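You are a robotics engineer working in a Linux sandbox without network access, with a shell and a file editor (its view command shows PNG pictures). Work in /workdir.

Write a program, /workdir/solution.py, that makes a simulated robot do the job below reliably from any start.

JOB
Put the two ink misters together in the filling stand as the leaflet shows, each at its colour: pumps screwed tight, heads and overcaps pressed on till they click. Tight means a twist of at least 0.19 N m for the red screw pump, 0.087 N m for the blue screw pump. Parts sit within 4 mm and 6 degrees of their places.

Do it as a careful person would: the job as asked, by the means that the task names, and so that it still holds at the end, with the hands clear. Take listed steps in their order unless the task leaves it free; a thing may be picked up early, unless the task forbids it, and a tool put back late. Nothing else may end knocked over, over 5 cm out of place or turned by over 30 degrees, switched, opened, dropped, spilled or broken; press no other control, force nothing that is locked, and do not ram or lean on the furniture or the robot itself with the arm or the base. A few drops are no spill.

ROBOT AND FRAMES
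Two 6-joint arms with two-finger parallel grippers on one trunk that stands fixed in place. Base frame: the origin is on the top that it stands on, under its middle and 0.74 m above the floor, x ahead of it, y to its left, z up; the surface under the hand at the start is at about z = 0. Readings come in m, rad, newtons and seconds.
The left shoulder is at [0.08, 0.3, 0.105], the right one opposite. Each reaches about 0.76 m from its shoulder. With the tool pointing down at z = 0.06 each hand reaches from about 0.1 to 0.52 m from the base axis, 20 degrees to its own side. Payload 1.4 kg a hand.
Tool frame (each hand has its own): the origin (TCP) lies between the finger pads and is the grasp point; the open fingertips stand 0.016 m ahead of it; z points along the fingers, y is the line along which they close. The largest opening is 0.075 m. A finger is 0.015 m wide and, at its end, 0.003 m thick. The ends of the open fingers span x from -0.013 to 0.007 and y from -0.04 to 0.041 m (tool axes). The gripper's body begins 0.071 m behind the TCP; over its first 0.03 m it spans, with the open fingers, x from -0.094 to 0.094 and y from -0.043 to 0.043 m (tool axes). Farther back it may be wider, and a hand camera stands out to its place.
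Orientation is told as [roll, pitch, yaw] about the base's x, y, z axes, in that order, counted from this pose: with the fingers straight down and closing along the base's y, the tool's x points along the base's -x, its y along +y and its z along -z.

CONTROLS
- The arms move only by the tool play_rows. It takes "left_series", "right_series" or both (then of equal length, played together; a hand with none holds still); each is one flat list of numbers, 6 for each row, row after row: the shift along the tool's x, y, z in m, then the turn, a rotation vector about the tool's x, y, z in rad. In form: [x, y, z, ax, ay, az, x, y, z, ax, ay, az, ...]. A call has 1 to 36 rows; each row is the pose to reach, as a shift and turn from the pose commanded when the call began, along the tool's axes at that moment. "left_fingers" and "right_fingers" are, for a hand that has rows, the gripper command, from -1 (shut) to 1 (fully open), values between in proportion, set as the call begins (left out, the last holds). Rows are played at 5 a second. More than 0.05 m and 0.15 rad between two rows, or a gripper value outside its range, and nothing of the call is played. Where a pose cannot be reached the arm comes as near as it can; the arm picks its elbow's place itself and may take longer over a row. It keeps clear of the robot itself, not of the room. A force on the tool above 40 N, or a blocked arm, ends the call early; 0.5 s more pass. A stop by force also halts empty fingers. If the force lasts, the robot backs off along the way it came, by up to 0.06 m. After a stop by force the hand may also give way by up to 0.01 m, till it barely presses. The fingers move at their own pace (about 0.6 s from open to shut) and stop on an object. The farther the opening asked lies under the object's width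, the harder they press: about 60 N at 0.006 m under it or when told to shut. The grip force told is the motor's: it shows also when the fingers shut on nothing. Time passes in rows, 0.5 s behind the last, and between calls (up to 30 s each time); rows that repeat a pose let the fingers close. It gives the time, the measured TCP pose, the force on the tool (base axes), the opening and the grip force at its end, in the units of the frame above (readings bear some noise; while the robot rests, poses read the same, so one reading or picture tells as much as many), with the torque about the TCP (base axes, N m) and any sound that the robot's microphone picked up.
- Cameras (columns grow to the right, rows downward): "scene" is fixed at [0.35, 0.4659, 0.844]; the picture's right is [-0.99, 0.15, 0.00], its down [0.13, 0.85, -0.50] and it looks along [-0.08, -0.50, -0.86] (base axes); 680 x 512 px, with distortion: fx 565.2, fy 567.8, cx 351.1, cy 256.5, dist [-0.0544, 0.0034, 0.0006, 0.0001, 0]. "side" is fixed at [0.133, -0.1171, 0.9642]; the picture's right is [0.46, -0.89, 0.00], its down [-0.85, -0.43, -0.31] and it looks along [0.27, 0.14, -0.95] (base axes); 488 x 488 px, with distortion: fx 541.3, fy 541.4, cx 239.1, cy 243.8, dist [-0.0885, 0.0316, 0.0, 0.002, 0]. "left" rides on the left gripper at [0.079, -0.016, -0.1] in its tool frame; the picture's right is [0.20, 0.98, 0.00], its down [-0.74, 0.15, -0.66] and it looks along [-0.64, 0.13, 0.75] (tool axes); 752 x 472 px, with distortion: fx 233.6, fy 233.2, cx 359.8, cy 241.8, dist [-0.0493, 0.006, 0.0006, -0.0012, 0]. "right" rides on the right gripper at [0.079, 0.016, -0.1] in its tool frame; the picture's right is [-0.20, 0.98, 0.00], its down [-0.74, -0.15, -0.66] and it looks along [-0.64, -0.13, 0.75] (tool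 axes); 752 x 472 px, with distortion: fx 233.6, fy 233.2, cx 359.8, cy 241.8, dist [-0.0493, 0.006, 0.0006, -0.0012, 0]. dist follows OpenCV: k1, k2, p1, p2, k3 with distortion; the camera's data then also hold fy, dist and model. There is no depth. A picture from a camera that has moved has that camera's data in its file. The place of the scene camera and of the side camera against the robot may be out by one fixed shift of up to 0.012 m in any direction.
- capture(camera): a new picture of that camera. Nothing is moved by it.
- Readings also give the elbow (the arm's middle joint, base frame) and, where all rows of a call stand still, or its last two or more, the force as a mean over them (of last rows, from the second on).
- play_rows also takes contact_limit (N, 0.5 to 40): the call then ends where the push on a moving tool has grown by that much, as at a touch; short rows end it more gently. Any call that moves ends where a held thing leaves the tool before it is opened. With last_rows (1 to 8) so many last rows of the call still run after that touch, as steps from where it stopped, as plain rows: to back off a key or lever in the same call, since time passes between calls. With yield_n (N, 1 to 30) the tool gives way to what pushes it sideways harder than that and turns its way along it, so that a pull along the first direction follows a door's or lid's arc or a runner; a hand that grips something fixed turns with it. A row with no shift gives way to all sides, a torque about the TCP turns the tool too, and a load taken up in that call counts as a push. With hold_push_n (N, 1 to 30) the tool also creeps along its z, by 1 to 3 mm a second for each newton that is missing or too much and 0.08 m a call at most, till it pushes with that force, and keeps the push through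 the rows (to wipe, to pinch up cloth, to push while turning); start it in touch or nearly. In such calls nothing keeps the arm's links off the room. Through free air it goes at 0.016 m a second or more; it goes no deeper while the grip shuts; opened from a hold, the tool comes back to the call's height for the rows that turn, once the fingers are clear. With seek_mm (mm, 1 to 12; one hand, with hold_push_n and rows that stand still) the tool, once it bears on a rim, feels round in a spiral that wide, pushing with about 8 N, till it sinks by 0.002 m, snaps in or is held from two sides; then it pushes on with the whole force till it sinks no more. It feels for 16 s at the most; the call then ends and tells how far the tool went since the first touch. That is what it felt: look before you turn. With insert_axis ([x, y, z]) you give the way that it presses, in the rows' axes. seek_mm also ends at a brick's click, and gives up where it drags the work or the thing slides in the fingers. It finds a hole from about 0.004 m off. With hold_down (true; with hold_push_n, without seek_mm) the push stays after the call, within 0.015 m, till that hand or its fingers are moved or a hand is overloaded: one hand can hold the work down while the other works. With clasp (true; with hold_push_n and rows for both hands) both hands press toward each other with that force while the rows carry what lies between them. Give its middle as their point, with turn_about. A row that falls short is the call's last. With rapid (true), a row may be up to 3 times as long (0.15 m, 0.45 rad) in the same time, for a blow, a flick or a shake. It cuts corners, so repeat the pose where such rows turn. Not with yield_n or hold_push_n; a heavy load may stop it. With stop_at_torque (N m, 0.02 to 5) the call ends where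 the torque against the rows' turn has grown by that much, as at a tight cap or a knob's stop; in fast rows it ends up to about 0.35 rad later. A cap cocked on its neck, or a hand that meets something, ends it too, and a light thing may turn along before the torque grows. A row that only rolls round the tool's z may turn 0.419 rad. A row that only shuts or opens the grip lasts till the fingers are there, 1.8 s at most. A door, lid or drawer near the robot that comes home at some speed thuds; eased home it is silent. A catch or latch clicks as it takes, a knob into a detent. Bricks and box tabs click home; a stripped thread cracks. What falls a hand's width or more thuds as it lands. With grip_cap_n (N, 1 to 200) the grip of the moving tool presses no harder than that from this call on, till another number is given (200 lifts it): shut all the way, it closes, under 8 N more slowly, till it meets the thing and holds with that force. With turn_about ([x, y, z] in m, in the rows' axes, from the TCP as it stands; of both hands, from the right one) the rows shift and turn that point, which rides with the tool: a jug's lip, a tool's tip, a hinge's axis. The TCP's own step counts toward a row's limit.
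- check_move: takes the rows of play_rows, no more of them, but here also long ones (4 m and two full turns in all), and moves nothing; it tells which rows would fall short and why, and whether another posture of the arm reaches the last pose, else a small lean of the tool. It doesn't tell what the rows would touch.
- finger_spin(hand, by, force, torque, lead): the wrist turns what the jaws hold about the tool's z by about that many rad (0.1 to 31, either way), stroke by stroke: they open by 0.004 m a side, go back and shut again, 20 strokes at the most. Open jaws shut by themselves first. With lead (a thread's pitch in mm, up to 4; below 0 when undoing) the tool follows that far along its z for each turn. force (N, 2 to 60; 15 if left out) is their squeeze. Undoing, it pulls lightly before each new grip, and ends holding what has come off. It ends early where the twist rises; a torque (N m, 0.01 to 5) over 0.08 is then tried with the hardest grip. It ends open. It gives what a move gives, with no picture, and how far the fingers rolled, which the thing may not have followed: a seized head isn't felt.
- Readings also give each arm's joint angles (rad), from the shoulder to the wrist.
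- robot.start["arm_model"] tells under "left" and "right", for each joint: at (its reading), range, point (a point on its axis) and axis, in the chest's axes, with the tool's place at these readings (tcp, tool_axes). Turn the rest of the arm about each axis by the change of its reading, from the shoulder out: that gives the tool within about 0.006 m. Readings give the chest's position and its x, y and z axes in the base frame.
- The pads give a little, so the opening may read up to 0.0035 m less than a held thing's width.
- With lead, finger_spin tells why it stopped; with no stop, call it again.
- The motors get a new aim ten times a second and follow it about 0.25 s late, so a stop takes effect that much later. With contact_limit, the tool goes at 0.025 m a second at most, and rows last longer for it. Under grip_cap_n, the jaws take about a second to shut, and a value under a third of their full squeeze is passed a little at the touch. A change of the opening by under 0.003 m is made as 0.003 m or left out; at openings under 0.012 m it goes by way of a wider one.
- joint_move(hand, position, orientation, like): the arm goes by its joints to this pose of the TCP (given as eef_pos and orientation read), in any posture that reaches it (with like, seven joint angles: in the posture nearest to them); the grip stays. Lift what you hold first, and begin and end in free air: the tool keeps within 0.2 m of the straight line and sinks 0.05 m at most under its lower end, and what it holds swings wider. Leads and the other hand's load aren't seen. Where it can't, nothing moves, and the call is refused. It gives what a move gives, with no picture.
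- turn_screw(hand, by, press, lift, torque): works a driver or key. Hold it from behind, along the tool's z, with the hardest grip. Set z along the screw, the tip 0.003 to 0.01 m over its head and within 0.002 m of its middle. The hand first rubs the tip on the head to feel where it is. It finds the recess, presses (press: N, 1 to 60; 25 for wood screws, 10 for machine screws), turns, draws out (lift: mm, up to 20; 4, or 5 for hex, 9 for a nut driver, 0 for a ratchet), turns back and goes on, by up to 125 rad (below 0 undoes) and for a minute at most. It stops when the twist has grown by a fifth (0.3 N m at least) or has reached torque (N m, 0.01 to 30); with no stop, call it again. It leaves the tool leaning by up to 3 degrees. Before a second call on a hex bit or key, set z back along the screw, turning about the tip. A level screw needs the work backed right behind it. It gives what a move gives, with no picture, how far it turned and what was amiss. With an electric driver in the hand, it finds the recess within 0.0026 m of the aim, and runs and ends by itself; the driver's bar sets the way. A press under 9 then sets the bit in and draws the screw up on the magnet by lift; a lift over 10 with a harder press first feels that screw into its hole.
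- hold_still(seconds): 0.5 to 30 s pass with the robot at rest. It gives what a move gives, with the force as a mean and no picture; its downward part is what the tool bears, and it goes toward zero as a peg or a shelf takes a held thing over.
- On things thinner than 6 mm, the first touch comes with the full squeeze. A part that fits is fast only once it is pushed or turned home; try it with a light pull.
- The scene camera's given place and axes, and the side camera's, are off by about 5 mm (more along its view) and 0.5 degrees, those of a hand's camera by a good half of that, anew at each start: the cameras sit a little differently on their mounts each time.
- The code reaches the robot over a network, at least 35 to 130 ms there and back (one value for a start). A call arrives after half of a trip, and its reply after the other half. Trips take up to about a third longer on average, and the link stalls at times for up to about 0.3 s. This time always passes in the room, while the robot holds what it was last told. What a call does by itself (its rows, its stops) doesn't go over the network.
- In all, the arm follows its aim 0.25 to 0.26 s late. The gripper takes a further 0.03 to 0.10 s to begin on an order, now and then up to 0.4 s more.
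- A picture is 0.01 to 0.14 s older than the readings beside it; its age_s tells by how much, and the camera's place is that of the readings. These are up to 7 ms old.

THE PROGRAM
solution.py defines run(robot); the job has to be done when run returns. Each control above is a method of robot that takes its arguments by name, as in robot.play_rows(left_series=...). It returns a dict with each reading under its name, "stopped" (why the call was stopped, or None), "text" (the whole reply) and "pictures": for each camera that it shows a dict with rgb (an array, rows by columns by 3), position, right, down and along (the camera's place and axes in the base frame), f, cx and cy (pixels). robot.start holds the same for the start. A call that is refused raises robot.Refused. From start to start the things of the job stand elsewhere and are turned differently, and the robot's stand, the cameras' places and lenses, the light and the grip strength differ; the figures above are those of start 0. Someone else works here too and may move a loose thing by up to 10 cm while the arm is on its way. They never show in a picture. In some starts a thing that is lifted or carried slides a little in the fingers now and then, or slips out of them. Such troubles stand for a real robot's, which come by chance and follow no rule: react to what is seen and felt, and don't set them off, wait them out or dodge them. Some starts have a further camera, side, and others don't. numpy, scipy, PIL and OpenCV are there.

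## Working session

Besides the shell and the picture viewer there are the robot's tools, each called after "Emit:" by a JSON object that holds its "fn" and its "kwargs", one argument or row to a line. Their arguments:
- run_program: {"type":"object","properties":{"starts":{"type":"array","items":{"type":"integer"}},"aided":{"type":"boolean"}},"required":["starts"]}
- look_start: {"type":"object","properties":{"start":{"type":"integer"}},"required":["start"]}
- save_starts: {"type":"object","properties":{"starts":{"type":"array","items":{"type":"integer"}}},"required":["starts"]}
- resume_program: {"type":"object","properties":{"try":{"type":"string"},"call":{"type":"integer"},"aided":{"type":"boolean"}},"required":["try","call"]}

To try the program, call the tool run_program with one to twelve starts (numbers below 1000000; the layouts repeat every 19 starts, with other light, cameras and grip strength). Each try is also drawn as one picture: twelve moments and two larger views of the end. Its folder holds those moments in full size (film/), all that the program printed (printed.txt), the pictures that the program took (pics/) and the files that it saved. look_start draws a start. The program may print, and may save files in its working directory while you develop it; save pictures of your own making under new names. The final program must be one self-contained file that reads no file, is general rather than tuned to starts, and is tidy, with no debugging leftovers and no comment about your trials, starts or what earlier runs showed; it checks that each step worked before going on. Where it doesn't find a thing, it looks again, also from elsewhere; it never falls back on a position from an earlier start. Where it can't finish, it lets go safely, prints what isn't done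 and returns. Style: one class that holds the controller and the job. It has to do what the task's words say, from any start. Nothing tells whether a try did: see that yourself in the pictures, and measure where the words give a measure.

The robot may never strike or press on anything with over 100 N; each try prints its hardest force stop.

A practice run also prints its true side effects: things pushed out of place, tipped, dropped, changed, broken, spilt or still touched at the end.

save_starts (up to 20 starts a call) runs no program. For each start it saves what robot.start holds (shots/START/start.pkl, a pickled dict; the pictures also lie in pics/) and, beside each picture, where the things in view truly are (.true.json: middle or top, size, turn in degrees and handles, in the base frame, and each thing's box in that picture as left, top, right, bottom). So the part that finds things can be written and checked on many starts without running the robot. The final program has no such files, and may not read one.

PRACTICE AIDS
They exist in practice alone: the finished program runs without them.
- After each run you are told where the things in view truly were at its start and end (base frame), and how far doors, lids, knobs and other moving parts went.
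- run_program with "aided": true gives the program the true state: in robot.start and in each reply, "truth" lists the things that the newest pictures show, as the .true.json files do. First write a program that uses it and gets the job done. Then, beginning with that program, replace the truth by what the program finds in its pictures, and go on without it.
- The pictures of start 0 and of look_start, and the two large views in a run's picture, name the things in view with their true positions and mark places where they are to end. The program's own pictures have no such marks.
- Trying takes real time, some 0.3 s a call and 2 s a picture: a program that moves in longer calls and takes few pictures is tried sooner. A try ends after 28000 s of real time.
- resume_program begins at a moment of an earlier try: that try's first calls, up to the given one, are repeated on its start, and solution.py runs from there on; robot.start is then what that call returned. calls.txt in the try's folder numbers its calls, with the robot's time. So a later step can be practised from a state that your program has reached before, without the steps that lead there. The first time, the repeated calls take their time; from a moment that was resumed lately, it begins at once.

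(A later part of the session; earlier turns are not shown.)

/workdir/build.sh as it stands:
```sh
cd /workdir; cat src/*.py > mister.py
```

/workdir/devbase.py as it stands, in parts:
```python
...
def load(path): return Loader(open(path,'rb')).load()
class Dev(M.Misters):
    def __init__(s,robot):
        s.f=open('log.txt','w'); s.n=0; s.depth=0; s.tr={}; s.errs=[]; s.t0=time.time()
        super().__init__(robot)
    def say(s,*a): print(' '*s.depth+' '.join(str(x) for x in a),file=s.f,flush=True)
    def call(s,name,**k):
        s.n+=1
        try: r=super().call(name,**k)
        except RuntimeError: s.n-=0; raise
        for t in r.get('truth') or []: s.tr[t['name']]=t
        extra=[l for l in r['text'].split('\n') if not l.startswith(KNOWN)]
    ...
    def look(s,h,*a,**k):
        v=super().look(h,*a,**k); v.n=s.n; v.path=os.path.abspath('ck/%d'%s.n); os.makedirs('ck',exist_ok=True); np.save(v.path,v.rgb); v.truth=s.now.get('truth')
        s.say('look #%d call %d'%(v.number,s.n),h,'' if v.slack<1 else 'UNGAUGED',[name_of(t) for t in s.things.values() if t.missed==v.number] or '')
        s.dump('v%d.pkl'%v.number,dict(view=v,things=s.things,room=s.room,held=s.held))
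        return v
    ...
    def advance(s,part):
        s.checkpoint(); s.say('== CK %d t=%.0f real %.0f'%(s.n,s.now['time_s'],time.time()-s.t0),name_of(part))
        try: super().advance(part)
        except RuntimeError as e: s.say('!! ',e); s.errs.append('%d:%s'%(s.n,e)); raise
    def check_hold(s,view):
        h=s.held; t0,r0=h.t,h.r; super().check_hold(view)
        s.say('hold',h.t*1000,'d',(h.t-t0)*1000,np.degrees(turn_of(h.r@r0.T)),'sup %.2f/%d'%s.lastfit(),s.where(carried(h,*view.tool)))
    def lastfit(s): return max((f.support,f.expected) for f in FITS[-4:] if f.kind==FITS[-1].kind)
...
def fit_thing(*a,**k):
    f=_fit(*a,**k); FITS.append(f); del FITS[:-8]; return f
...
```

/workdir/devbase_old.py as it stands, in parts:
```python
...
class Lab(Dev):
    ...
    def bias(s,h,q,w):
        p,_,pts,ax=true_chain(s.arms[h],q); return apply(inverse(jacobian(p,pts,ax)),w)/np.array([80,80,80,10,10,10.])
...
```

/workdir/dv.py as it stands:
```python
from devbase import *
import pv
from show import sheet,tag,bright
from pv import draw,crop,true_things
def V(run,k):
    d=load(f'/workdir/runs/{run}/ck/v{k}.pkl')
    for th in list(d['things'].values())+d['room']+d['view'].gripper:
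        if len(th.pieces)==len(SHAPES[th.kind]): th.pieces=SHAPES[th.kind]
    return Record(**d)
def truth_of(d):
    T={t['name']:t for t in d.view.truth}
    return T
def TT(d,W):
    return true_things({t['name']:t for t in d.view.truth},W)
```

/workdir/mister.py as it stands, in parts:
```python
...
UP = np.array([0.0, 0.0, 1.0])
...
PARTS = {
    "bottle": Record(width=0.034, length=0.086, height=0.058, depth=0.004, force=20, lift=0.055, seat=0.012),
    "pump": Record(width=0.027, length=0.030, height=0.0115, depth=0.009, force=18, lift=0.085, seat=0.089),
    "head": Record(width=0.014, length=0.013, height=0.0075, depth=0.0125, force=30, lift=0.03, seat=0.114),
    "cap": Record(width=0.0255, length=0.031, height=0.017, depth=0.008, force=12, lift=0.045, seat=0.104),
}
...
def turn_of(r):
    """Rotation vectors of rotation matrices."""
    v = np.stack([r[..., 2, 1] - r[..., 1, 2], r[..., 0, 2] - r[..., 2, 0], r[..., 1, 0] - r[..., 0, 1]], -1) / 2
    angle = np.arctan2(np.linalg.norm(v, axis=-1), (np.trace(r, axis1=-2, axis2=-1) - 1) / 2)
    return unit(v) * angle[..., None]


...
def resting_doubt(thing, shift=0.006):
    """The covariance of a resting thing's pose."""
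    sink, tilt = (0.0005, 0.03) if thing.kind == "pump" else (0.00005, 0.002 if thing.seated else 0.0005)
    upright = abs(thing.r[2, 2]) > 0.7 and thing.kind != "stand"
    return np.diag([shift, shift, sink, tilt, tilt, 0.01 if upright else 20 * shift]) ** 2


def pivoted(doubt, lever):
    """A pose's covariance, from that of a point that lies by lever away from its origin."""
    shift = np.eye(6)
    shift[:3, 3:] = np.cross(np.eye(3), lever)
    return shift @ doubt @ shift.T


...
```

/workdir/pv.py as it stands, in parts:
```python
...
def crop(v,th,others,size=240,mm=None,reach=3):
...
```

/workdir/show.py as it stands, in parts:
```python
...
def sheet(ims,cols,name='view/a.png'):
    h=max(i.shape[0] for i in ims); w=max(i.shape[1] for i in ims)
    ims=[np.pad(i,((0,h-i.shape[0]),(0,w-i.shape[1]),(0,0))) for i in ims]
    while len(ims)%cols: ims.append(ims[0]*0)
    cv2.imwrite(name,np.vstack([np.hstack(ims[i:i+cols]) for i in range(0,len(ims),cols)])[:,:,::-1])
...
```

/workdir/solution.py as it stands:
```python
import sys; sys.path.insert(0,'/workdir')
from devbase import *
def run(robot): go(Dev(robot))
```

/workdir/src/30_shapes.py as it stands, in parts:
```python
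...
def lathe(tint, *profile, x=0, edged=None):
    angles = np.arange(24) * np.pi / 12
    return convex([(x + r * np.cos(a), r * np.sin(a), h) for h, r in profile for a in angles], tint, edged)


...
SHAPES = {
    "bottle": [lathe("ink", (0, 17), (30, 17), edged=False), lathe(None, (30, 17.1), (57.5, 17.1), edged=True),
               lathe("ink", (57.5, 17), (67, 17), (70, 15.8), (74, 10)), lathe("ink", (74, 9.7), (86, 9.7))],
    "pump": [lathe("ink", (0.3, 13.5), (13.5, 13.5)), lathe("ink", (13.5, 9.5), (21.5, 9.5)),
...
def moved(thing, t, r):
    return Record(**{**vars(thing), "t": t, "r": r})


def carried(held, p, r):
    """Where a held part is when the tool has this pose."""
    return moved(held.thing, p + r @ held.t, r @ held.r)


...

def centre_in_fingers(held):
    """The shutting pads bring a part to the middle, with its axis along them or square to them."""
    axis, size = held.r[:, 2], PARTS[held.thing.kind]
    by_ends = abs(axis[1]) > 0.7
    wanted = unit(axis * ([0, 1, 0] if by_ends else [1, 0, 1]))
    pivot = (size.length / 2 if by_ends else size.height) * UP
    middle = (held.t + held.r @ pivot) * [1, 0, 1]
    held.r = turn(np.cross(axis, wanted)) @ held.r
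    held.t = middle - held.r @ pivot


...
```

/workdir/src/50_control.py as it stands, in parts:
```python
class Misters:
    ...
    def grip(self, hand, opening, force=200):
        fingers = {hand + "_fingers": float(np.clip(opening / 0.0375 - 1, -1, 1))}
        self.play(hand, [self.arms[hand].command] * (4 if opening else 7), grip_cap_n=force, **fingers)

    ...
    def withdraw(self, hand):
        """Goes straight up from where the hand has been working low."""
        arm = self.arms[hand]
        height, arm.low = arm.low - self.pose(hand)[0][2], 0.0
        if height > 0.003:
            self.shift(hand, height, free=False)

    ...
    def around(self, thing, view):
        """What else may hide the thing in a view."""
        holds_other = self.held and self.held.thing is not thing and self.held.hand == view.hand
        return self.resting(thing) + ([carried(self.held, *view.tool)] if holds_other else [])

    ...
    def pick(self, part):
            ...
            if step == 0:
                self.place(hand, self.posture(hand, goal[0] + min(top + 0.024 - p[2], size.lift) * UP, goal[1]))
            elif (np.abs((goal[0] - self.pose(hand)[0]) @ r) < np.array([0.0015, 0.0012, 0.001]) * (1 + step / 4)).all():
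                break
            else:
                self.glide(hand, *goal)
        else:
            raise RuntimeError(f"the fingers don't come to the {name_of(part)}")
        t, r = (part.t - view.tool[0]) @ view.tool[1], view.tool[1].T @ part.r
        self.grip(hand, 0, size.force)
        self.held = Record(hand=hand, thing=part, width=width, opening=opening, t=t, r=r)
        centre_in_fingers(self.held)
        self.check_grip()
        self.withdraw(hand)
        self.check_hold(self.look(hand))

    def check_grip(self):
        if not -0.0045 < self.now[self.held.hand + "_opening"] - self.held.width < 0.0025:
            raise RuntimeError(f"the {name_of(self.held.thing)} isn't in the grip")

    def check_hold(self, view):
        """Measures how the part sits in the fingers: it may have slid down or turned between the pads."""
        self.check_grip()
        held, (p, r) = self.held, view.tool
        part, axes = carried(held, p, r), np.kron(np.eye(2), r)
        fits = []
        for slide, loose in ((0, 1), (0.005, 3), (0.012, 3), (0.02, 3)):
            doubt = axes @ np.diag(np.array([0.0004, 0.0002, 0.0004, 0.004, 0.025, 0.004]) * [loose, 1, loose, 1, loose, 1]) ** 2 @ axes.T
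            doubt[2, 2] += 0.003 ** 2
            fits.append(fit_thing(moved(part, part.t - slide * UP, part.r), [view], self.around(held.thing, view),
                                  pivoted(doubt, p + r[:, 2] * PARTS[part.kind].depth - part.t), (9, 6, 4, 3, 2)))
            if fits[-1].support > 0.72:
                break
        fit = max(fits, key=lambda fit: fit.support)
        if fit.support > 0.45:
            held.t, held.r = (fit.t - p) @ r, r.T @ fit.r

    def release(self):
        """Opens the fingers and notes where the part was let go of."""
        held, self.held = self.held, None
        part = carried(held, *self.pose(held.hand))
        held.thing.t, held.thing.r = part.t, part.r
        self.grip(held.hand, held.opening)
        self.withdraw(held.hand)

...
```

```bash
cd /workdir && python3 - <<'E'
p='src/30_shapes.py'; s=open(p).read()
s=s.replace('''[lathe("ink", (0, 17), (30, 17), edged=False), lathe(None, (30, 17.1), (57.5, 17.1), edged=True),
               lathe("ink", (57.5, 17),''','''[lathe("ink", (0, 17), (33.4, 17), edged=False), lathe(None, (33.4, 17.1), (57.3, 17.1), edged=True),
               lathe("ink", (57.3, 17),''')
s=s.replace('''    """The shutting pads bring a part to the middle, with its axis along them or square to them."""''','''    """The shut pads set a part's axis along them or square to them."""''')
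s=s.replace("middle = (held.t + held.r @ pivot) * [1, 0, 1]","middle = held.t + held.r @ pivot").replace("def centre_in_fingers","def square_in_fingers")
open(p,'w').write(s)
p='src/50_control.py'; s=open(p).read()
a=s.index("        t, r = (part.t - view.tool[0]) @ view.tool[1]"); b=s.index("    def check_grip")
s=s[:a]+'''        self.grip(hand, 0, size.force)
        view = self.look(hand, free=False)
        fit, (p, r) = fit_thing(part, [view], self.around(part, view), resting_doubt(part, 0.001)), view.tool
        self.held = Record(hand=hand, thing=part, width=width, opening=opening, t=(fit.t - p) @ r, r=r.T @ fit.r, bias=None)
        square_in_fingers(self.held)
        self.held.taken = Record(**vars(self.held))
        self.check_hold(view)
        self.withdraw(hand)

'''+s[b:]
a=s.index("    def check_hold"); b=s.index("    def release")
s=s[:a]+'''    def check_hold(self, view):
        """Measures how the part sits in the fingers: it may have slid down or turned between the pads. The first view,
        with the part still at rest, shows by how much that measure errs."""
        self.check_grip()
        held, (p, r) = self.held, view.tool
        part, axes = carried(held.taken, p, r), np.kron(np.eye(2), r)
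        fits = []
        for slide, loose in ((0, 1), (0.005, 3), (0.012, 3), (0.02, 3)):
            spread = np.array([0.0004, 0.0002, 0.0004, 0.004, 0.025, 0.004]) * [loose, 1, loose, 1, loose, 1]
            doubt = axes @ np.diag(spread ** 2) @ axes.T + np.diag([0, 0, 0.003, 0, 0, 0]) ** 2
            fits.append(fit_thing(moved(part, part.t - slide * UP, part.r), [view], self.around(held.thing, view),
                                  pivoted(doubt, p + r[:, 2] * PARTS[part.kind].depth - part.t), (9, 6, 4, 3, 2)))
            if fits[-1].support > 0.72 or not held.bias:
                break
        fit = max(fits, key=lambda fit: fit.support)
        held.bias = held.bias or Record(t=(part.t - fit.t) @ fit.r, r=fit.r.T @ part.r)
        if fit.support > 0.45:
            held.t, held.r = (fit.t + fit.r @ held.bias.t - p) @ r, r.T @ fit.r @ held.bias.r

'''+s[b:]
open(p,'w').write(s)
p='devbase.py'; s=open(p).read()
s=s.replace("s.errs.append('%d:%s'%(s.n,e)); raise","s.errs.append('%d:%s'%(s.n,e)); assert len(s.errs)<s.patience,'patience'; raise")
s=s.replace("class Dev(M.Misters):\n","class Dev(M.Misters):\n    patience=2\n")
s=s.replace("s.say('hold',h.t*1000,","s.say('hold',h.t*1000,'bias',h.bias.t*1000,np.degrees(turn_of(h.bias.r)),")
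open(p,'w').write(s)
E
sh build.sh
```

```text
(no output)
```

Emit:
{"fn": "run_program", "kwargs": {
  "starts": [0],
  "aided": true
}}

```text
start 0: the program ran to its end; ended at 732 s after 252 calls; force stops 0; side effects: mister red pump is still touched; picture: runs/025_start0/film.png
truly, at the start (base frame, m): filling stand middle [0.315, 0.053, 0.023], turned -2.0 degrees; red spray bottle middle [0.323, -0.105, 0.051], turned 79.0 degrees; blue spray bottle middle [0.385, 0.134, 0.051], turned -104.0 degrees; red screw pump middle [0.425, -0.173, 0.066], turned -90.0 degrees; red spray head middle [0.349, -0.038, 0.015], turned -115.0 degrees; red overcap middle [0.366, 0.292, 0.021], turned -88.0 degrees; blue screw pump middle [0.425, -0.107, 0.066], turned -90.0 degrees; blue spray head middle [0.287, 0.266, 0.015], turned 109.0 degrees; blue overcap middle [0.473, -0.001, 0.021], turned 166.0 degrees; pump rack middle [0.425, -0.14, 0.045], turned -90.0 degrees; mister project board middle [0.355, 0.1, 0.004], turned -90.0 degrees; mister leaflet middle [0.629, 0.09, 0.133], turned -91.0 degrees; folded teal t-shirt middle [0.326, -0.704, 0.01], turned -91.0 degrees; folded teal t-shirt middle [0.321, -0.709, 0.03], turned -89.0 degrees
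truly, at the end (base frame, m): filling stand middle [0.315, 0.053, 0.023], turned -2.0 degrees; red spray bottle middle [0.27, 0.063, 0.055], turned 108.0 degrees; blue spray bottle middle [0.361, 0.059, 0.055], turned -114.0 degrees; red screw pump middle [0.271, 0.065, 0.089], turned -17.0 degrees; red spray head middle [0.349, -0.038, 0.014], turned -115.0 degrees; red overcap middle [0.366, 0.292, 0.021], turned -86.0 degrees; blue screw pump middle [0.425, -0.107, 0.066], turned -90.0 degrees; blue spray head middle [0.287, 0.266, 0.014], turned 109.0 degrees; blue overcap middle [0.473, -0.001, 0.021], turned 153.0 degrees; mister project board middle [0.355, 0.1, 0.004], turned -90.0 degrees; pump rack middle [0.425, -0.14, 0.045], turned -90.0 degrees; mister leaflet middle [0.629, 0.09, 0.133], turned -91.0 degrees
workdir/devbase.py", line 63, in advance
    except RuntimeError as e: s.say('!! ',e); s.errs.append('%d:%s'%(s.n,e)); assert len(s.errs)<s.patience,'patience'; raise
                                                                                     ^^^^^^^^^^^^^^^^^^^^^^
AssertionError: patience

calls 252 t 732 175:the red pump doesn't go in; 252:the red pump doesn't go in
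```

```bash
cd /workdir && awk '/== CK/{f=1} f' runs/025_start0/log.txt | grep -v "follow d.*stand\|^ *look\|^ *place" | sed 's/ F \[.*M \[[^]]*\]//' | cut -c1-200 | sed -n 1,125p
```

```text
== CK 38 t=50 real 57 red bottle
pick red_bottle
 grip 39 right 0.05 p [ 259.3 -355.5  162.3] lean 1 op 50.0 g 0
 fly 40 right . p [ 315.2 -107.8  131.6] lean 20 op 50.0 g 0
 follow d [-0.1 -0.3  0. ] sup 0.88/90 red bottle [ 317.8 -105.1    8. ] tilt 0.0 TRUE [ 318.1 -104.9    8. ] tilt 0 yaw 79.0 z [0.008, 0.094]
 glide 42 err [ 0.1 -2.  -0.1] p [ 316.7 -108.   118.1] lean 20 op 50.0 g 0
 follow d [-0.   0.1  0. ] sup 0.87/93 red bottle [ 317.8 -105.     8. ] tilt 0.0 TRUE [ 318.1 -104.9    8. ] tilt 0 yaw 79.0 z [0.008, 0.094]
 glide 46 err [-0.9  0.4  0.5] p [ 315.8 -106.1   70.2] lean 20 op 50.0 g 0
 follow d [ 0.2  0.1 -0. ] sup 0.85/101 red bottle [ 317.9 -105.     8. ] tilt 0.0 TRUE [ 318.1 -104.9    8. ] tilt 0 yaw 79.0 z [0.008, 0.094]
 grip 48 right 0 20 p [ 316.1 -105.2   69. ] lean 20 op 34.4 g 16
 hold [19.5  0.4 57.7] bias [0.4 0.3 0. ] [ 0.3 -0.4 -0. ] d [-0.  0.  0.] [-0.  0.  0.] sup 0.79/95 red bottle [ 317.7 -104.1    8. ] tilt 0.0 TRUE [ 317.9 -104.6    8. ] tilt 1 yaw 79.0 z [0.008, 0.
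 glide 50 err [ 0.9 -0.9 -1.4] p [ 317.1 -106.1  123.4] lean 19 op 34.4 g 16
== CK 50 t=101 real 92 red bottle
put
 fly 51 right . p [267.8  60.1 135.1] lean 21 op 34.4 g 17
 enter 0 0.038 0.007
  aim right red_bottle 0.038 0.006 0 [0. 0. 0.]
   hold [20.1  0.4 58.4] bias [0.4 0.3 0. ] [ 0.3 -0.4 -0. ] d [ 0.6 -0.   0.8] [-0.   0.1  0. ] sup 0.83/95 red bottle [268.4  61.5  73.2] tilt 0.4 TRUE [268.3  60.4  73. ] tilt 1 yaw 108.0 z [0.073,
   glide 53 err [ 2.6 -0.5 -3.4] p [267.8  61.4 102.6] lean 21 op 34.4 g 16
   hold [19.4  0.5 57.7] bias [0.4 0.3 0. ] [ 0.3 -0.4 -0. ] d [-0.7  0.1 -0.8] [-0.  -0.1  0. ] sup 0.82/94 red bottle [265.4  63.2  43.7] tilt 0.8 TRUE [265.3  62.5  44. ] tilt 1 yaw 108.0 z [0.043,
   hold [19.7  0.4 57.9] bias [0.4 0.3 0. ] [ 0.3 -0.4 -0. ] d [ 0.3 -0.   0.2] [ 0.   0.1 -0. ] sup 0.84/95 red bottle [265.7  63.7  43.3] tilt 0.5 TRUE [265.4  62.4  43. ] tilt 1 yaw 108.0 z [0.043,
  swing 62 right [19.7  0.4 57.9] 0.01227 p [265.1  61.5  91.9] lean 19 op 34.4 g 16
  hold [20.1  0.4 58.5] bias [0.4 0.3 0. ] [ 0.3 -0.4 -0. ] d [ 0.4 -0.   0.5] [ 0.   0.2 -0. ] sup 0.82/95 red bottle [264.7  61.7  30.2] tilt 1.4 TRUE [265.4  62.4  30. ] tilt 1 yaw 108.0 z [0.03, 0
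 glide 64 err [-0.8  0.5  1.3] p [264.3  62.1  74.1] lean 19 op 34.4 g 17
 release
  grip 65 right 0.05 p [265.4  61.6  71.5] lean 19 op 50.4 g 0
  glide 66 err [-0.6  0.1  1.7] p [264.8  61.7 129.6] lean 19 op 50.4 g 0
 inspect sup 0.89/89 red bottle [265.   62.4  12. ] tilt 0.0 TRUE [265.   62.1  12. ] tilt 0 yaw 108.0 z [0.012, 0.098]
== CK 67 t=153 real 139 red bottle
== CK 67 t=153 real 139 blue bottle
pick blue_bottle
 grip 68 left 0.05 p [254.1 361.4 161.7] lean 5 op 50.0 g 0
 fly 69 right . p [ 261.3 -354.4  165. ] lean 1 op 50.4 g 0
 fly 70 left . p [377.1 136.7 133.6] lean 20 op 50.0 g 0
 follow d [-0.2  0.2  0. ] sup 0.89/90 blue bottle [379.6 134.3   8. ] tilt 0.0 TRUE [380.  134.1   8. ] tilt 0 yaw -104.0 z [0.008, 0.094]
 glide 72 err [-1.9 -0.4  0.3] p [376.5 134.7 118.3] lean 20 op 50.0 g 0
 follow d [-0.   0.1  0. ] sup 0.89/94 blue bottle [379.6 134.4   8. ] tilt 0.0 TRUE [380.  134.1   8. ] tilt 0 yaw -104.0 z [0.008, 0.094]
 glide 77 err [ 1.1 -2.1  3.2] p [379.6 133.7  73.3] lean 20 op 50.0 g 0
 follow d [0.3 0.1 0. ] sup 0.83/99 blue bottle [379.9 134.5   8. ] tilt 0.0 TRUE [380.  134.1   8. ] tilt 0 yaw -104.0 z [0.008, 0.094]
 glide 79 err [ 0.4 -1.5  0.8] p [378.9 134.1  70.5] lean 20 op 50.0 g 0
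 follow d [-0.  -0.1  0. ] sup 0.83/100 blue bottle [379.8 134.4   8. ] tilt 0.0 TRUE [380.  134.1   8. ] tilt 0 yaw -104.0 z [0.008, 0.094]
 grip 81 left 0 20 p [379.3 134.   70.8] lean 20 op 33.2 g 17
 hold [21.2 -0.  58.9] bias [-0.  -0.1  0. ] [-0.1  0.   0. ] d [ 0. -0. -0.] [-0. -0.  0.] sup 0.78/95 blue bottle [379.6 133.6   8. ] tilt 0.1 TRUE [380.2 133.8   8. ] tilt 1 yaw -103.0 z [0.008, 0.
 glide 83 err [-0.4 -1.1 -0.2] p [378.8 132.8 124.6] lean 20 op 33.2 g 18
== CK 83 t=196 real 172 blue bottle
put
 fly 84 left . p [354.1  60.7 139.8] lean 21 op 33.2 g 17
 enter 0 0.038 0.007
  aim left blue_bottle 0.038 0.006 0 [0. 0. 0.]
   hold [21.   0.  59.1] bias [-0.  -0.1  0. ] [-0.1  0.   0. ] d [-0.2  0.   0.3] [ 0.  -0.2 -0. ] sup 0.81/96 blue bottle [355.2  58.5  77.5] tilt 1.2 TRUE [355.4  59.8  78. ] tilt 1 yaw -114.0 z [0
   glide 86 err [-1.9  2.2 -2.4] p [353.2  62.6 104. ] lean 20 op 33.2 g 17
   hold [20.9  0.1 58.8] bias [-0.  -0.1  0. ] [-0.1  0.   0. ] d [-0.1  0.1 -0.3] [-0.   0.1  0. ] sup 0.78/96 blue bottle [355.7  59.   43.3] tilt 0.7 TRUE [356.5  59.9  43. ] tilt 1 yaw -114.0 z [0
   hold [20.5  0.1 58.7] bias [-0.  -0.1  0. ] [-0.1  0.   0. ] d [-0.4 -0.  -0.1] [ 0.  -0.2 -0. ] sup 0.73/95 blue bottle [355.7  58.5  44.2] tilt 1.0 TRUE [355.4  59.9  44. ] tilt 1 yaw -114.0 z [0
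  swing 93 left [20.5  0.1 58.7] 0.01317 p [354.3  60.3  95.4] lean 19 op 33.2 g 17
  hold [20.6 -0.1 59. ] bias [-0.  -0.1  0. ] [-0.1  0.   0. ] d [ 0.1 -0.2  0.3] [ 0. -0. -0.] sup 0.73/98 blue bottle [354.5  59.9  33.2] tilt 0.8 TRUE [355.3  59.9  33. ] tilt 1 yaw -114.0 z [0.033
 glide 95 err [ 1.4 -0.9  2.7] p [355.7  59.4  76.3] lean 19 op 33.2 g 17
 release
  grip 96 left 0.05 p [355.6  58.8  75.5] lean 20 op 50.0 g 0
  glide 97 err [ 0.4 -0.3 -0.7] p [356.   58.5 128.8] lean 19 op 50.0 g 0
 inspect sup 0.74/79 blue bottle [355.9  59.4  12. ] tilt 0.0 TRUE [356.2  59.2  12. ] tilt 0 yaw -114.0 z [0.012, 0.098]
== CK 98 t=235 real 218 blue bottle
== CK 98 t=235 real 218 red pump
pick red_pump
 grip 99 right 0.043 p [ 257.9 -355.2  164.1] lean 1 op 43.2 g 0
 fly 100 left . p [260.2 358.8 166.7] lean 6 op 50.0 g 0
 fly 101 right . p [ 411.4 -174.3  190.5] lean 18 op 43.2 g 0
 follow d [-0.2  0.1 -0. ] sup 0.88/62 red pump [ 420.1 -172.7   82.4] tilt 1.5 TRUE [ 420.2 -172.8   82.5] tilt 0 yaw -90.0 z [0.019, 0.112]
 glide 103 err [ 1.2 -0.3  1.7] p [ 418.9 -172.5  138. ] lean 19 op 43.2 g 0
 follow d [-0.2  0.1 -0.1] sup 0.84/64 red pump [ 419.9 -172.6   82.3] tilt 1.7 TRUE [ 420.2 -172.8   82.5] tilt 0 yaw -90.0 z [0.019, 0.112]
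 glide 106 err [ 0.2  0.8 -0. ] p [ 417.4 -172.   102.6] lean 19 op 43.2 g 0
 follow d [-0.1  0.1 -0.1] sup 0.73/67 red pump [ 419.9 -172.6   82.2] tilt 2.2 TRUE [ 420.2 -172.8   82.5] tilt 0 yaw -90.0 z [0.019, 0.112]
 grip 108 right 0 18 p [ 417.2 -171.4  101.9] lean 19 op 25.6 g 16
 hold [ 3.3 -0.6 19.8] bias [ 0.1 -0.   0.1] [-0.1 -0.6 -0. ] d [-0. -0.  0.] [ 0. -0. -0.] sup 0.63/58 red pump [ 420.  -171.5   82.2] tilt 2.7 TRUE [ 420.2 -171.8   82.5] tilt 0 yaw -89.0 z [0.019, 
 glide 110 err [ 0.  -0.   3.8] p [ 417.3 -171.4  191.2] lean 19 op 25.6 g 15
== CK 110 t=265 real 242 red pump
put
 fly 111 right . p [263.9  57.4 195.1] lean 20 op 25.6 g 16
 enter -0.063 0.098 0.008
  aim right red_pump 0.098 0.006 -0.063 [0. 0. 0.]
   hold [ 1.9 -0.3 20.6] bias [ 0.1 -0.   0.1] [-0.1 -0.6 -0. ] d [-1.4  0.3  0.9] [-0.  -2.4  0. ] sup 0.74/55 red pump [266.1  60.9 174.5] tilt 1.2 TRUE [266.7  61.  174.5] tilt 2 yaw -20.0 z [0.111
   follow d [-0.  0.  0.] sup 0.87/76 red bottle [265.   62.4  12. ] tilt 0.0 TRUE [265.2  62.2  12. ] tilt 0 yaw 108.0 z [0.012, 0.098]
   glide 113 err [-0.1  0.4 -3.4] p [261.8  58.1 183.8] lean 19 op 25.6 g 15
   hold [ 2.  -0.3 21.3] bias [ 0.1 -0.   0.1] [-0.1 -0.6 -0. ] d [0.1 0.  0.7] [ 0.  -0.4 -0. ] sup 0.70/54 red pump [264.7  61.7 165. ] tilt 1.1 TRUE [263.4  61.1 165.5] tilt 1 yaw -20.0 z [0.102, 0
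   follow d [-0. -0.  0.] sup 0.85/76 red bottle [264.9  62.4  12. ] tilt 0.0 TRUE [265.2  62.2  12. ] tilt 0 yaw 108.0 z [0.012, 0.098]
  swing 118 right [21.5 -0.3 81.2] 0.01205 p [261.9  59.5 176.4] lean 18 op 25.6 g 16
  hold [ 2.1 -0.3 21.5] bias [ 0.1 -0.   0.1] [-0.1 -0.6 -0. ] d [ 0.1 -0.   0.2] [ 0.   1.1 -0. ] sup 0.72/56 red pump [265.2  62.9 155.6] tilt 1.2 TRUE [264.4  62.1 156.5] tilt 1 yaw -20.0 z [0.093,
 enter 0 0.098 0.007
  aim right red_pump 0.098 0.006 0 [0. 0. 0.]
   hold [ 3.1 -0.3 20. ] bias [ 0.1 -0.   0.1] [-0.1 -0.6 -0. ] d [ 1.   0.1 -1.5] [-0.   0.9  0. ] sup 0.72/55 red pump [264.4  61.8 156.6] tilt 2.1 TRUE [264.4  62.1 156.5] tilt 1 yaw -20.0 z [0.093
   follow d [-0. -0.  0.] sup 0.87/76 red bottle [264.9  62.4  12. ] tilt 0.0 TRUE [265.2  62.2  12. ] tilt 0 yaw 108.0 z [0.012, 0.098]
   glide 121 err [-1.  -0.8 -1.7] p [260.9  58.4 121.9] lean 21 op 25.6 g 16
   hold [ 2.5 -0.3 20.5] bias [ 0.1 -0.   0.1] [-0.1 -0.6 -0. ] d [-0.7 -0.1  0.5] [-0.   0.5  0. ] sup 0.67/44 red pump [264.3  63.6 103.4] tilt 0.4 TRUE [264.7  64.  104.5] tilt 2 yaw -20.0 z [0.04,
   follow d [-0.  -0.1  0. ] sup 0.90/67 red bottle [264.9  62.3  12. ] tilt 0.1 TRUE [265.2  62.2  12. ] tilt 0 yaw 108.0 z [0.012, 0.098]
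   hold [ 2.4 -0.3 20.8] bias [ 0.1 -0.   0.1] [-0.1 -0.6 -0. ] d [-0.1  0.   0.2] [ 0.   0.1 -0. ] sup 0.67/41 red pump [264.7  62.1 104.2] tilt 0.6 TRUE [265.   61.9 104.5] tilt 3 yaw -20.0 z [0.041
   follow d [-0.   0.1  0. ] sup 0.87/68 red bottle [264.9  62.4  12. ] tilt 0.1 TRUE [265.2  62.2  12. ] tilt 0 yaw 108.0 z [0.012, 0.098]
  swing 128 right [ 2.4 -0.3 20.8] 0.01318 p [261.3  58.3 116.7] lean 20 op 25.6 g 16
  hold [ 2.7 -0.4 20.6] bias [ 0.1 -0.   0.1] [-0.1 -0.6 -0. ] d [ 0.3 -0.1 -0.2] [-0.   0.3  0. ] sup 0.70/39 red pump [264.4  62.2  97.4] tilt 0.6 TRUE [264.7  62.   97.5] tilt 2 yaw -20.0 z [0.034,
  swing 130 right [ 2.4 -0.3 20.8] -0.008 p [262.3  58.2 124.4] lean 21 op 25.6 g 15
  aim right red_pump 0.098 0.006 0 [-0.7 -1.1  0. ]
   hold [ 2.4 -0.4 21.3] bias [ 0.1 -0.   0.1] [-0.1 -0.6 -0. ] d [-0.3 -0.   0.7] [ 0.  -1.2  0. ] sup 0.67/46 red pump [265.2  63.  103. ] tilt 1.5 TRUE [266.   62.9 104.5] tilt 3 yaw -20.0 z [0.041
   follow d [0.1 0.  0. ] sup 0.89/68 red bottle [265.   62.4  12. ] tilt 0.1 TRUE [265.2  63.2  12. ] tilt 0 yaw 108.0 z [0.012, 0.098]
   hold [ 3.2 -0.4 19.9] bias [ 0.1 -0.   0.1] [-0.1 -0.6 -0. ] d [ 0.8  0.  -1.4] [ 0.   0.6 -0. ] sup 0.72/44 red pump [263.1  60.4 105.3] tilt 0.2 TRUE [263.7  61.  104.5] tilt 2 yaw -20.0 z [0.041
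   follow d [-0.   0.1  0. ] sup 0.88/66 red bottle [264.9  62.4  12. ] tilt 0.1 TRUE [265.2  63.2  12. ] tilt 0 yaw 108.0 z [0.012, 0.098]
   hold [ 2.5 -0.3 20.9] bias [ 0.1 -0.   0.1] [-0.1 -0.6 -0. ] d [-0.8  0.   1. ] [ 0.   0.3 -0. ] sup 0.65/43 red pump [265.4  62.5 103.4] tilt 0.7 TRUE [266.   61.9 104.5] tilt 3 yaw -20.0 z [0.04,
   follow d [-0.1 -0.1  0. ] sup 0.90/68 red bottle [264.8  62.3  12. ] tilt 0.1 TRUE [265.2  63.2  12. ] tilt 0 yaw 108.0 z [0.012, 0.098]
   hold [ 2.7 -0.4 20.9] bias [ 0.1 -0.   0.1] [-0.1 -0.6 -0. ] d [ 0.2 -0.   0. ] [-0.  -0.1  0. ] sup 0.64/44 red pump [264.2  61.5 104.2] tilt 1.1 TRUE [265.   61.9 104.5] tilt 3 yaw -20.0 z [0.041
   follow d [-0. -0.  0.] sup 0.89/68 red bottle [264.8  62.3  12. ] tilt 0.1 TRUE [265.2  63.2  12. ] tilt 0 yaw 108.0 z [0.012, 0.098]
  swing 140 right [ 2.7 -0.4 20.9] 0.01321 p [261.7  57.3 117.1] lean 20 op 25.6 g 16
  hold [ 2.3 -0.4 20.8] bias [ 0.1 -0.   0.1] [-0.1 -0.6 -0. ] d [-0.4 -0.  -0. ] [0. 1. 0.] sup 0.64/35 red pump [264.5  61.6  97.1] tilt 0.9 TRUE [264.7  62.   97.5] tilt 2 yaw -20.0 z [0.034, 0.129
  swing 142 right [ 2.7 -0.4 20.9] -0.008 p [260.6  58.1 123.7] lean 21 op 25.6 g 15
  aim right red_pump 0.098 0.006 0 [ 0.7  1.1 -0. ]
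   hold [ 2.1 -0.3 20.4] bias [ 0.1 -0.   0.1] [-0.1 -0.6 -0. ] d [-0.1  0.  -0.4] [-0.  -2.2  0. ] sup 0.66/45 red pump [264.3  62.1 103.5] tilt 2.0 TRUE [265.   61.9 104.5] tilt 3 yaw -20.0 z [0.04,
   follow d [-0.1  0.1  0. ] sup 0.89/66 red bottle [264.8  62.4  12. ] tilt 0.2 TRUE [265.2  63.2  12. ] tilt 0 yaw 108.0 z [0.012, 0.098]
   hold [ 2.6 -0.4 20.9] bias [ 0.1 -0.   0.1] [-0.1 -0.6 -0. ] d [ 0.5 -0.   0.5] [ 0.   0.1 -0. ] sup 0.68/43 red pump [264.1  64.7 104.2] tilt 0.7 TRUE [264.7  65.  104.5] tilt 2 yaw -19.0 z [0.041
   follow d [0.1 0.1 0. ] sup 0.90/68 red bottle [264.8  62.5  12. ] tilt 0.2 TRUE [265.2  63.2  12. ] tilt 0 yaw 108.0 z [0.012, 0.098]
   hold [ 2.6 -0.4 20.8] bias [ 0.1 -0.   0.1] [-0.1 -0.6 -0. ] d [ 0.  -0.  -0.1] [-0.   0.8  0. ] sup 0.70/44 red pump [265.2  63.5 104. ] tilt 0.2 TRUE [265.7  64.  104.5] tilt 2 yaw -19.0 z [0.041
   follow d [ 0.  -0.1  0. ] sup 0.89/68 red bottle [264.9  62.4  12. ] tilt 0.2 TRUE [265.2  63.2  12. ] tilt 0 yaw 108.0 z [0.012, 0.098]
  swing 148 right [ 2.6 -0.4 20.8] 0.013 p [263.4  59.8 117.2] lean 19 op 25.6 g 16
  hold [ 2.7 -0.4 21. ] bias [ 0.1 -0.   0.1] [-0.1 -0.6 -0. ] d [ 0.1 -0.   0.2] [ 0.   0.6 -0. ] sup 0.61/41 red pump [265.4  63.7  97.2] tilt 1.5 TRUE [265.4  63.1  97.5] tilt 1 yaw -19.0 z [0.034,
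  swing 150 right [ 2.6 -0.4 20.8] -0.008 p [263.   60.1 122.4] lean 20 op 25.6 g 15
  aim right red_pump 0.098 0.006 0 [-1.1  0.7 -0. ]
   hold [ 2.5 -0.3 20.8] bias [ 0.1 -0.   0.1] [-0.1 -0.6 -0. ] d [-0.3  0.1 -0.1] [ 0.  -0.2 -0. ] sup 0.68/41 red pump [265.7  63.9 101.5] tilt 0.7 TRUE [265.7  64.  102.5] tilt 2 yaw -19.0 z [0.039
   follow d [-0.1  0.   0. ] sup 0.89/67 red bottle [264.8  62.4  12.1] tilt 0.2 TRUE [265.2  63.2  12. ] tilt 0 yaw 108.0 z [0.012, 0.098]
   hold [ 2.7 -0.4 21.1] bias [ 0.1 -0.   0.1] [-0.1 -0.6 -0. ] d [ 0.2 -0.1  0.3] [-0.  -1.8  0. ] sup 0.70/45 red pump [263.1  63.1 105.1] tilt 2.7 TRUE [264.   62.9 105.5] tilt 3 yaw -19.0 z [0.042
   follow d [-0.1 -0.   0. ] sup 0.90/69 red bottle [264.7  62.3  12.1] tilt 0.2 TRUE [265.2  63.2  12. ] tilt 0 yaw 108.0 z [0.012, 0.098]
```

```bash
cd /workdir && grep -A3 "swing .* 0.01" runs/025_start0/log.txt | grep "hold\|swing" | sed 's/bias.*sup/sup/' | cut -c1-200 | tail -24; ls runs | tr '\n' ' '; grep -l "pump" runs/0*/solution.py | tr '\n' ' '
```

```text
  swing 160 right [ 2.4 -0.4 20.6] 0.01159 p [259.8  60.  116.9] lean 19 F [-1.9 -1.7  1.7] M [-0.03, 0.02, 0.01] op 25.6 g 15
  hold [ 2.4 -0.4 20.7] sup 0.68/37 red pump [263.6  63.   97.5] tilt 1.6 TRUE [263.4  63.1  97.5] tilt 1 yaw -19.0 z [0.034, 0.128]
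  swing 162 right [ 2.4 -0.4 20.6] -0.008 p [260.8  59.8 123.5] lean 19 F [0.9 1.7 0.5] M [-0.03, -0.01, 0.0] op 25.6 g 15
  swing 173 right [ 2.7 -0.4 20.6] 0.01268 p [263.4  58.4 117. ] lean 21 F [-0.7 -2.5  0.9] M [0.01, -0.05, 0.0] op 25.6 g 15
  hold [ 2.4 -0.3 20.9] sup 0.71/37 red pump [266.7  62.7  97.3] tilt 0.7 TRUE [267.   62.9  97.5] tilt 3 yaw -19.0 z [0.034, 0.129]
  swing 175 right [ 2.7 -0.4 20.6] -0.008 p [263.4  58.3 125.9] lean 22 F [ 0.4  2.1 -0.3] M [0.02, 0.0, 0.04] op 25.6 g 15
  swing 191 right [24.2 -0.3 79.2] 0.01193 p [263.   61.3 173.3] lean 19 F [-1.6 -1.  -0.9] M [-0.01, 0.0, 0.0] op 25.6 g 14
  hold [ 3.1 -0.3 19.9] sup 0.73/54 red pump [265.6  63.9 153.8] tilt 1.1 TRUE [266.4  64.1 153.5] tilt 1 yaw -18.0 z [0.09, 0.184]
  swing 213 right [ 2.3 -0.3 20.9] 0.01357 p [262.4  59.2 117.3] lean 18 F [-0.6 -1.5  1.4] M [-0.02, 0.0, -0.01] op 25.6 g 15
  hold [ 2.5 -0.4 20.9] sup 0.69/37 red pump [264.7  63.   97.3] tilt 2.2 TRUE [264.4  63.1  97.5] tilt 1 yaw -18.0 z [0.034, 0.128]
  swing 215 right [ 2.3 -0.3 20.9] -0.008 p [262.5  58.5 127.1] lean 20 F [0.5 1.9 1.3] M [-0.02, -0.06, -0.01] op 25.6 g 14
  swing 220 right [ 2.2 -0.3 21. ] 0.01267 p [261.9  57.7 117.4] lean 18 F [-1.1 -1.1  1.6] M [-0.03, 0.0, -0.01] op 25.6 g 14
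  hold [ 2.3 -0.3 21. ] sup 0.69/37 red pump [264.4  61.4  97.5] tilt 3.3 TRUE [264.4  61.1  98.5] tilt 1 yaw -17.0 z [0.035, 0.128]
  swing 222 right [ 2.2 -0.3 21. ] -0.008 p [262.7  58.  127.1] lean 19 F [ 1.8  1.7 -0.6] M [0.0, -0.02, 0.0] op 25.6 g 15
  swing 232 right [ 2.4 -0.3 20.8] 0.01284 p [263.2  60.7 117.9] lean 20 F [-1.9 -3.2  1.3] M [-0.04, 0.02, -0.04] op 25.6 g 15
  hold [ 2.6 -0.4 20.6] sup 0.70/40 red pump [265.9  64.8  98.3] tilt 0.3 TRUE [267.   65.   98.5] tilt 3 yaw -17.0 z [0.035, 0.129]
  swing 234 right [ 2.4 -0.3 20.8] -0.008 p [262.4  61.3 125.9] lean 21 F [0.7 0.7 0.3] M [0.0, 0.03, -0.01] op 25.6 g 15
  swing 244 right [ 2.3 -0.3 21. ] 0.01218 p [260.1  61.2 117.4] lean 20 F [-1.5 -1.5  1.7] M [-0.05, -0.01, -0.02] op 25.6 g 15
  hold [ 3.1 -0.3 19.7] sup 0.71/41 red pump [263.4  63.8  98.5] tilt 0.2 TRUE [265.   65.   98.5] tilt 3 yaw -17.0 z [0.034, 0.129]
  swing 246 right [ 2.3 -0.3 21. ] -0.008 p [261.1  60.6 125.8] lean 21 F [0.9 1.8 0.5] M [0.0, -0.02, 0.01] op 25.6 g 15
   hold [ 2.3 -0.3 20.6] sup 0.67/45 red pump [264.3  64.9 105.5] tilt 1.5 TRUE [265.3  64.9 106.5] tilt 4 yaw -17.0 z [0.042, 0.137]
  swing 250 right [ 2.2 -0.4 20.8] 0.01288 p [263.3  60.1 116.7] lean 20 F [-2.1 -2.2  1.2] M [0.02, 0.03, -0.02] op 25.6 g 14
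  hold [ 2.  -0.3 21. ] sup 0.63/36 red pump [266.9  64.2  97.2] tilt 1.1 TRUE [266.7  64.   97.5] tilt 2 yaw -17.0 z [0.034, 0.129]
  swing 252 right [ 2.2 -0.4 20.8] -0.008 p [263.3  60.2 124.7] lean 21 F [-0.1  1.1 -0.1] M [0.01, 0.0, 0.01] op 25.6 g 14
002_start0 003_start0 003_start3 004_start1 005_start1 006_start0 006_start11 006_start12 007_start0 008_start0 009_start0 010_start0 011_start0 012_start0 013_start0 014_start0 015_start0 016_start0 017_start0 017_start2 017_start5 018_start0 019_start0 020_start0 021_start0 022_start0 023_start1 023_start2 023_start3 023_start4 023_start5 023_start6 023_start7 023_start8 024_start0 025_start0 runs/019_start0/solution.py 
```

```bash
cd /workdir && cat > /tmp/a.py <<'E'
import sys; sys.path.insert(0,'/workdir')
from dv import *
import re
log=open('runs/025_start0/log.txt').read()
N={int(m[2]):int(m[1]) for m in re.finditer(r'look #(\d+) call (\d+)',log)}
ims=[]
for c in (107,109,112,127,129,149):
    d=V('025_start0',N[c]); v=d.view; T=TT(d,(-0.0048,0.0002,0)); th=T['pump','red']; th.r=np.eye(3)
    ims+= [crop(v,th,[],520)]
sheet(ims,3)
E
python3 /tmp/a.py
```

```text
(no output)
```

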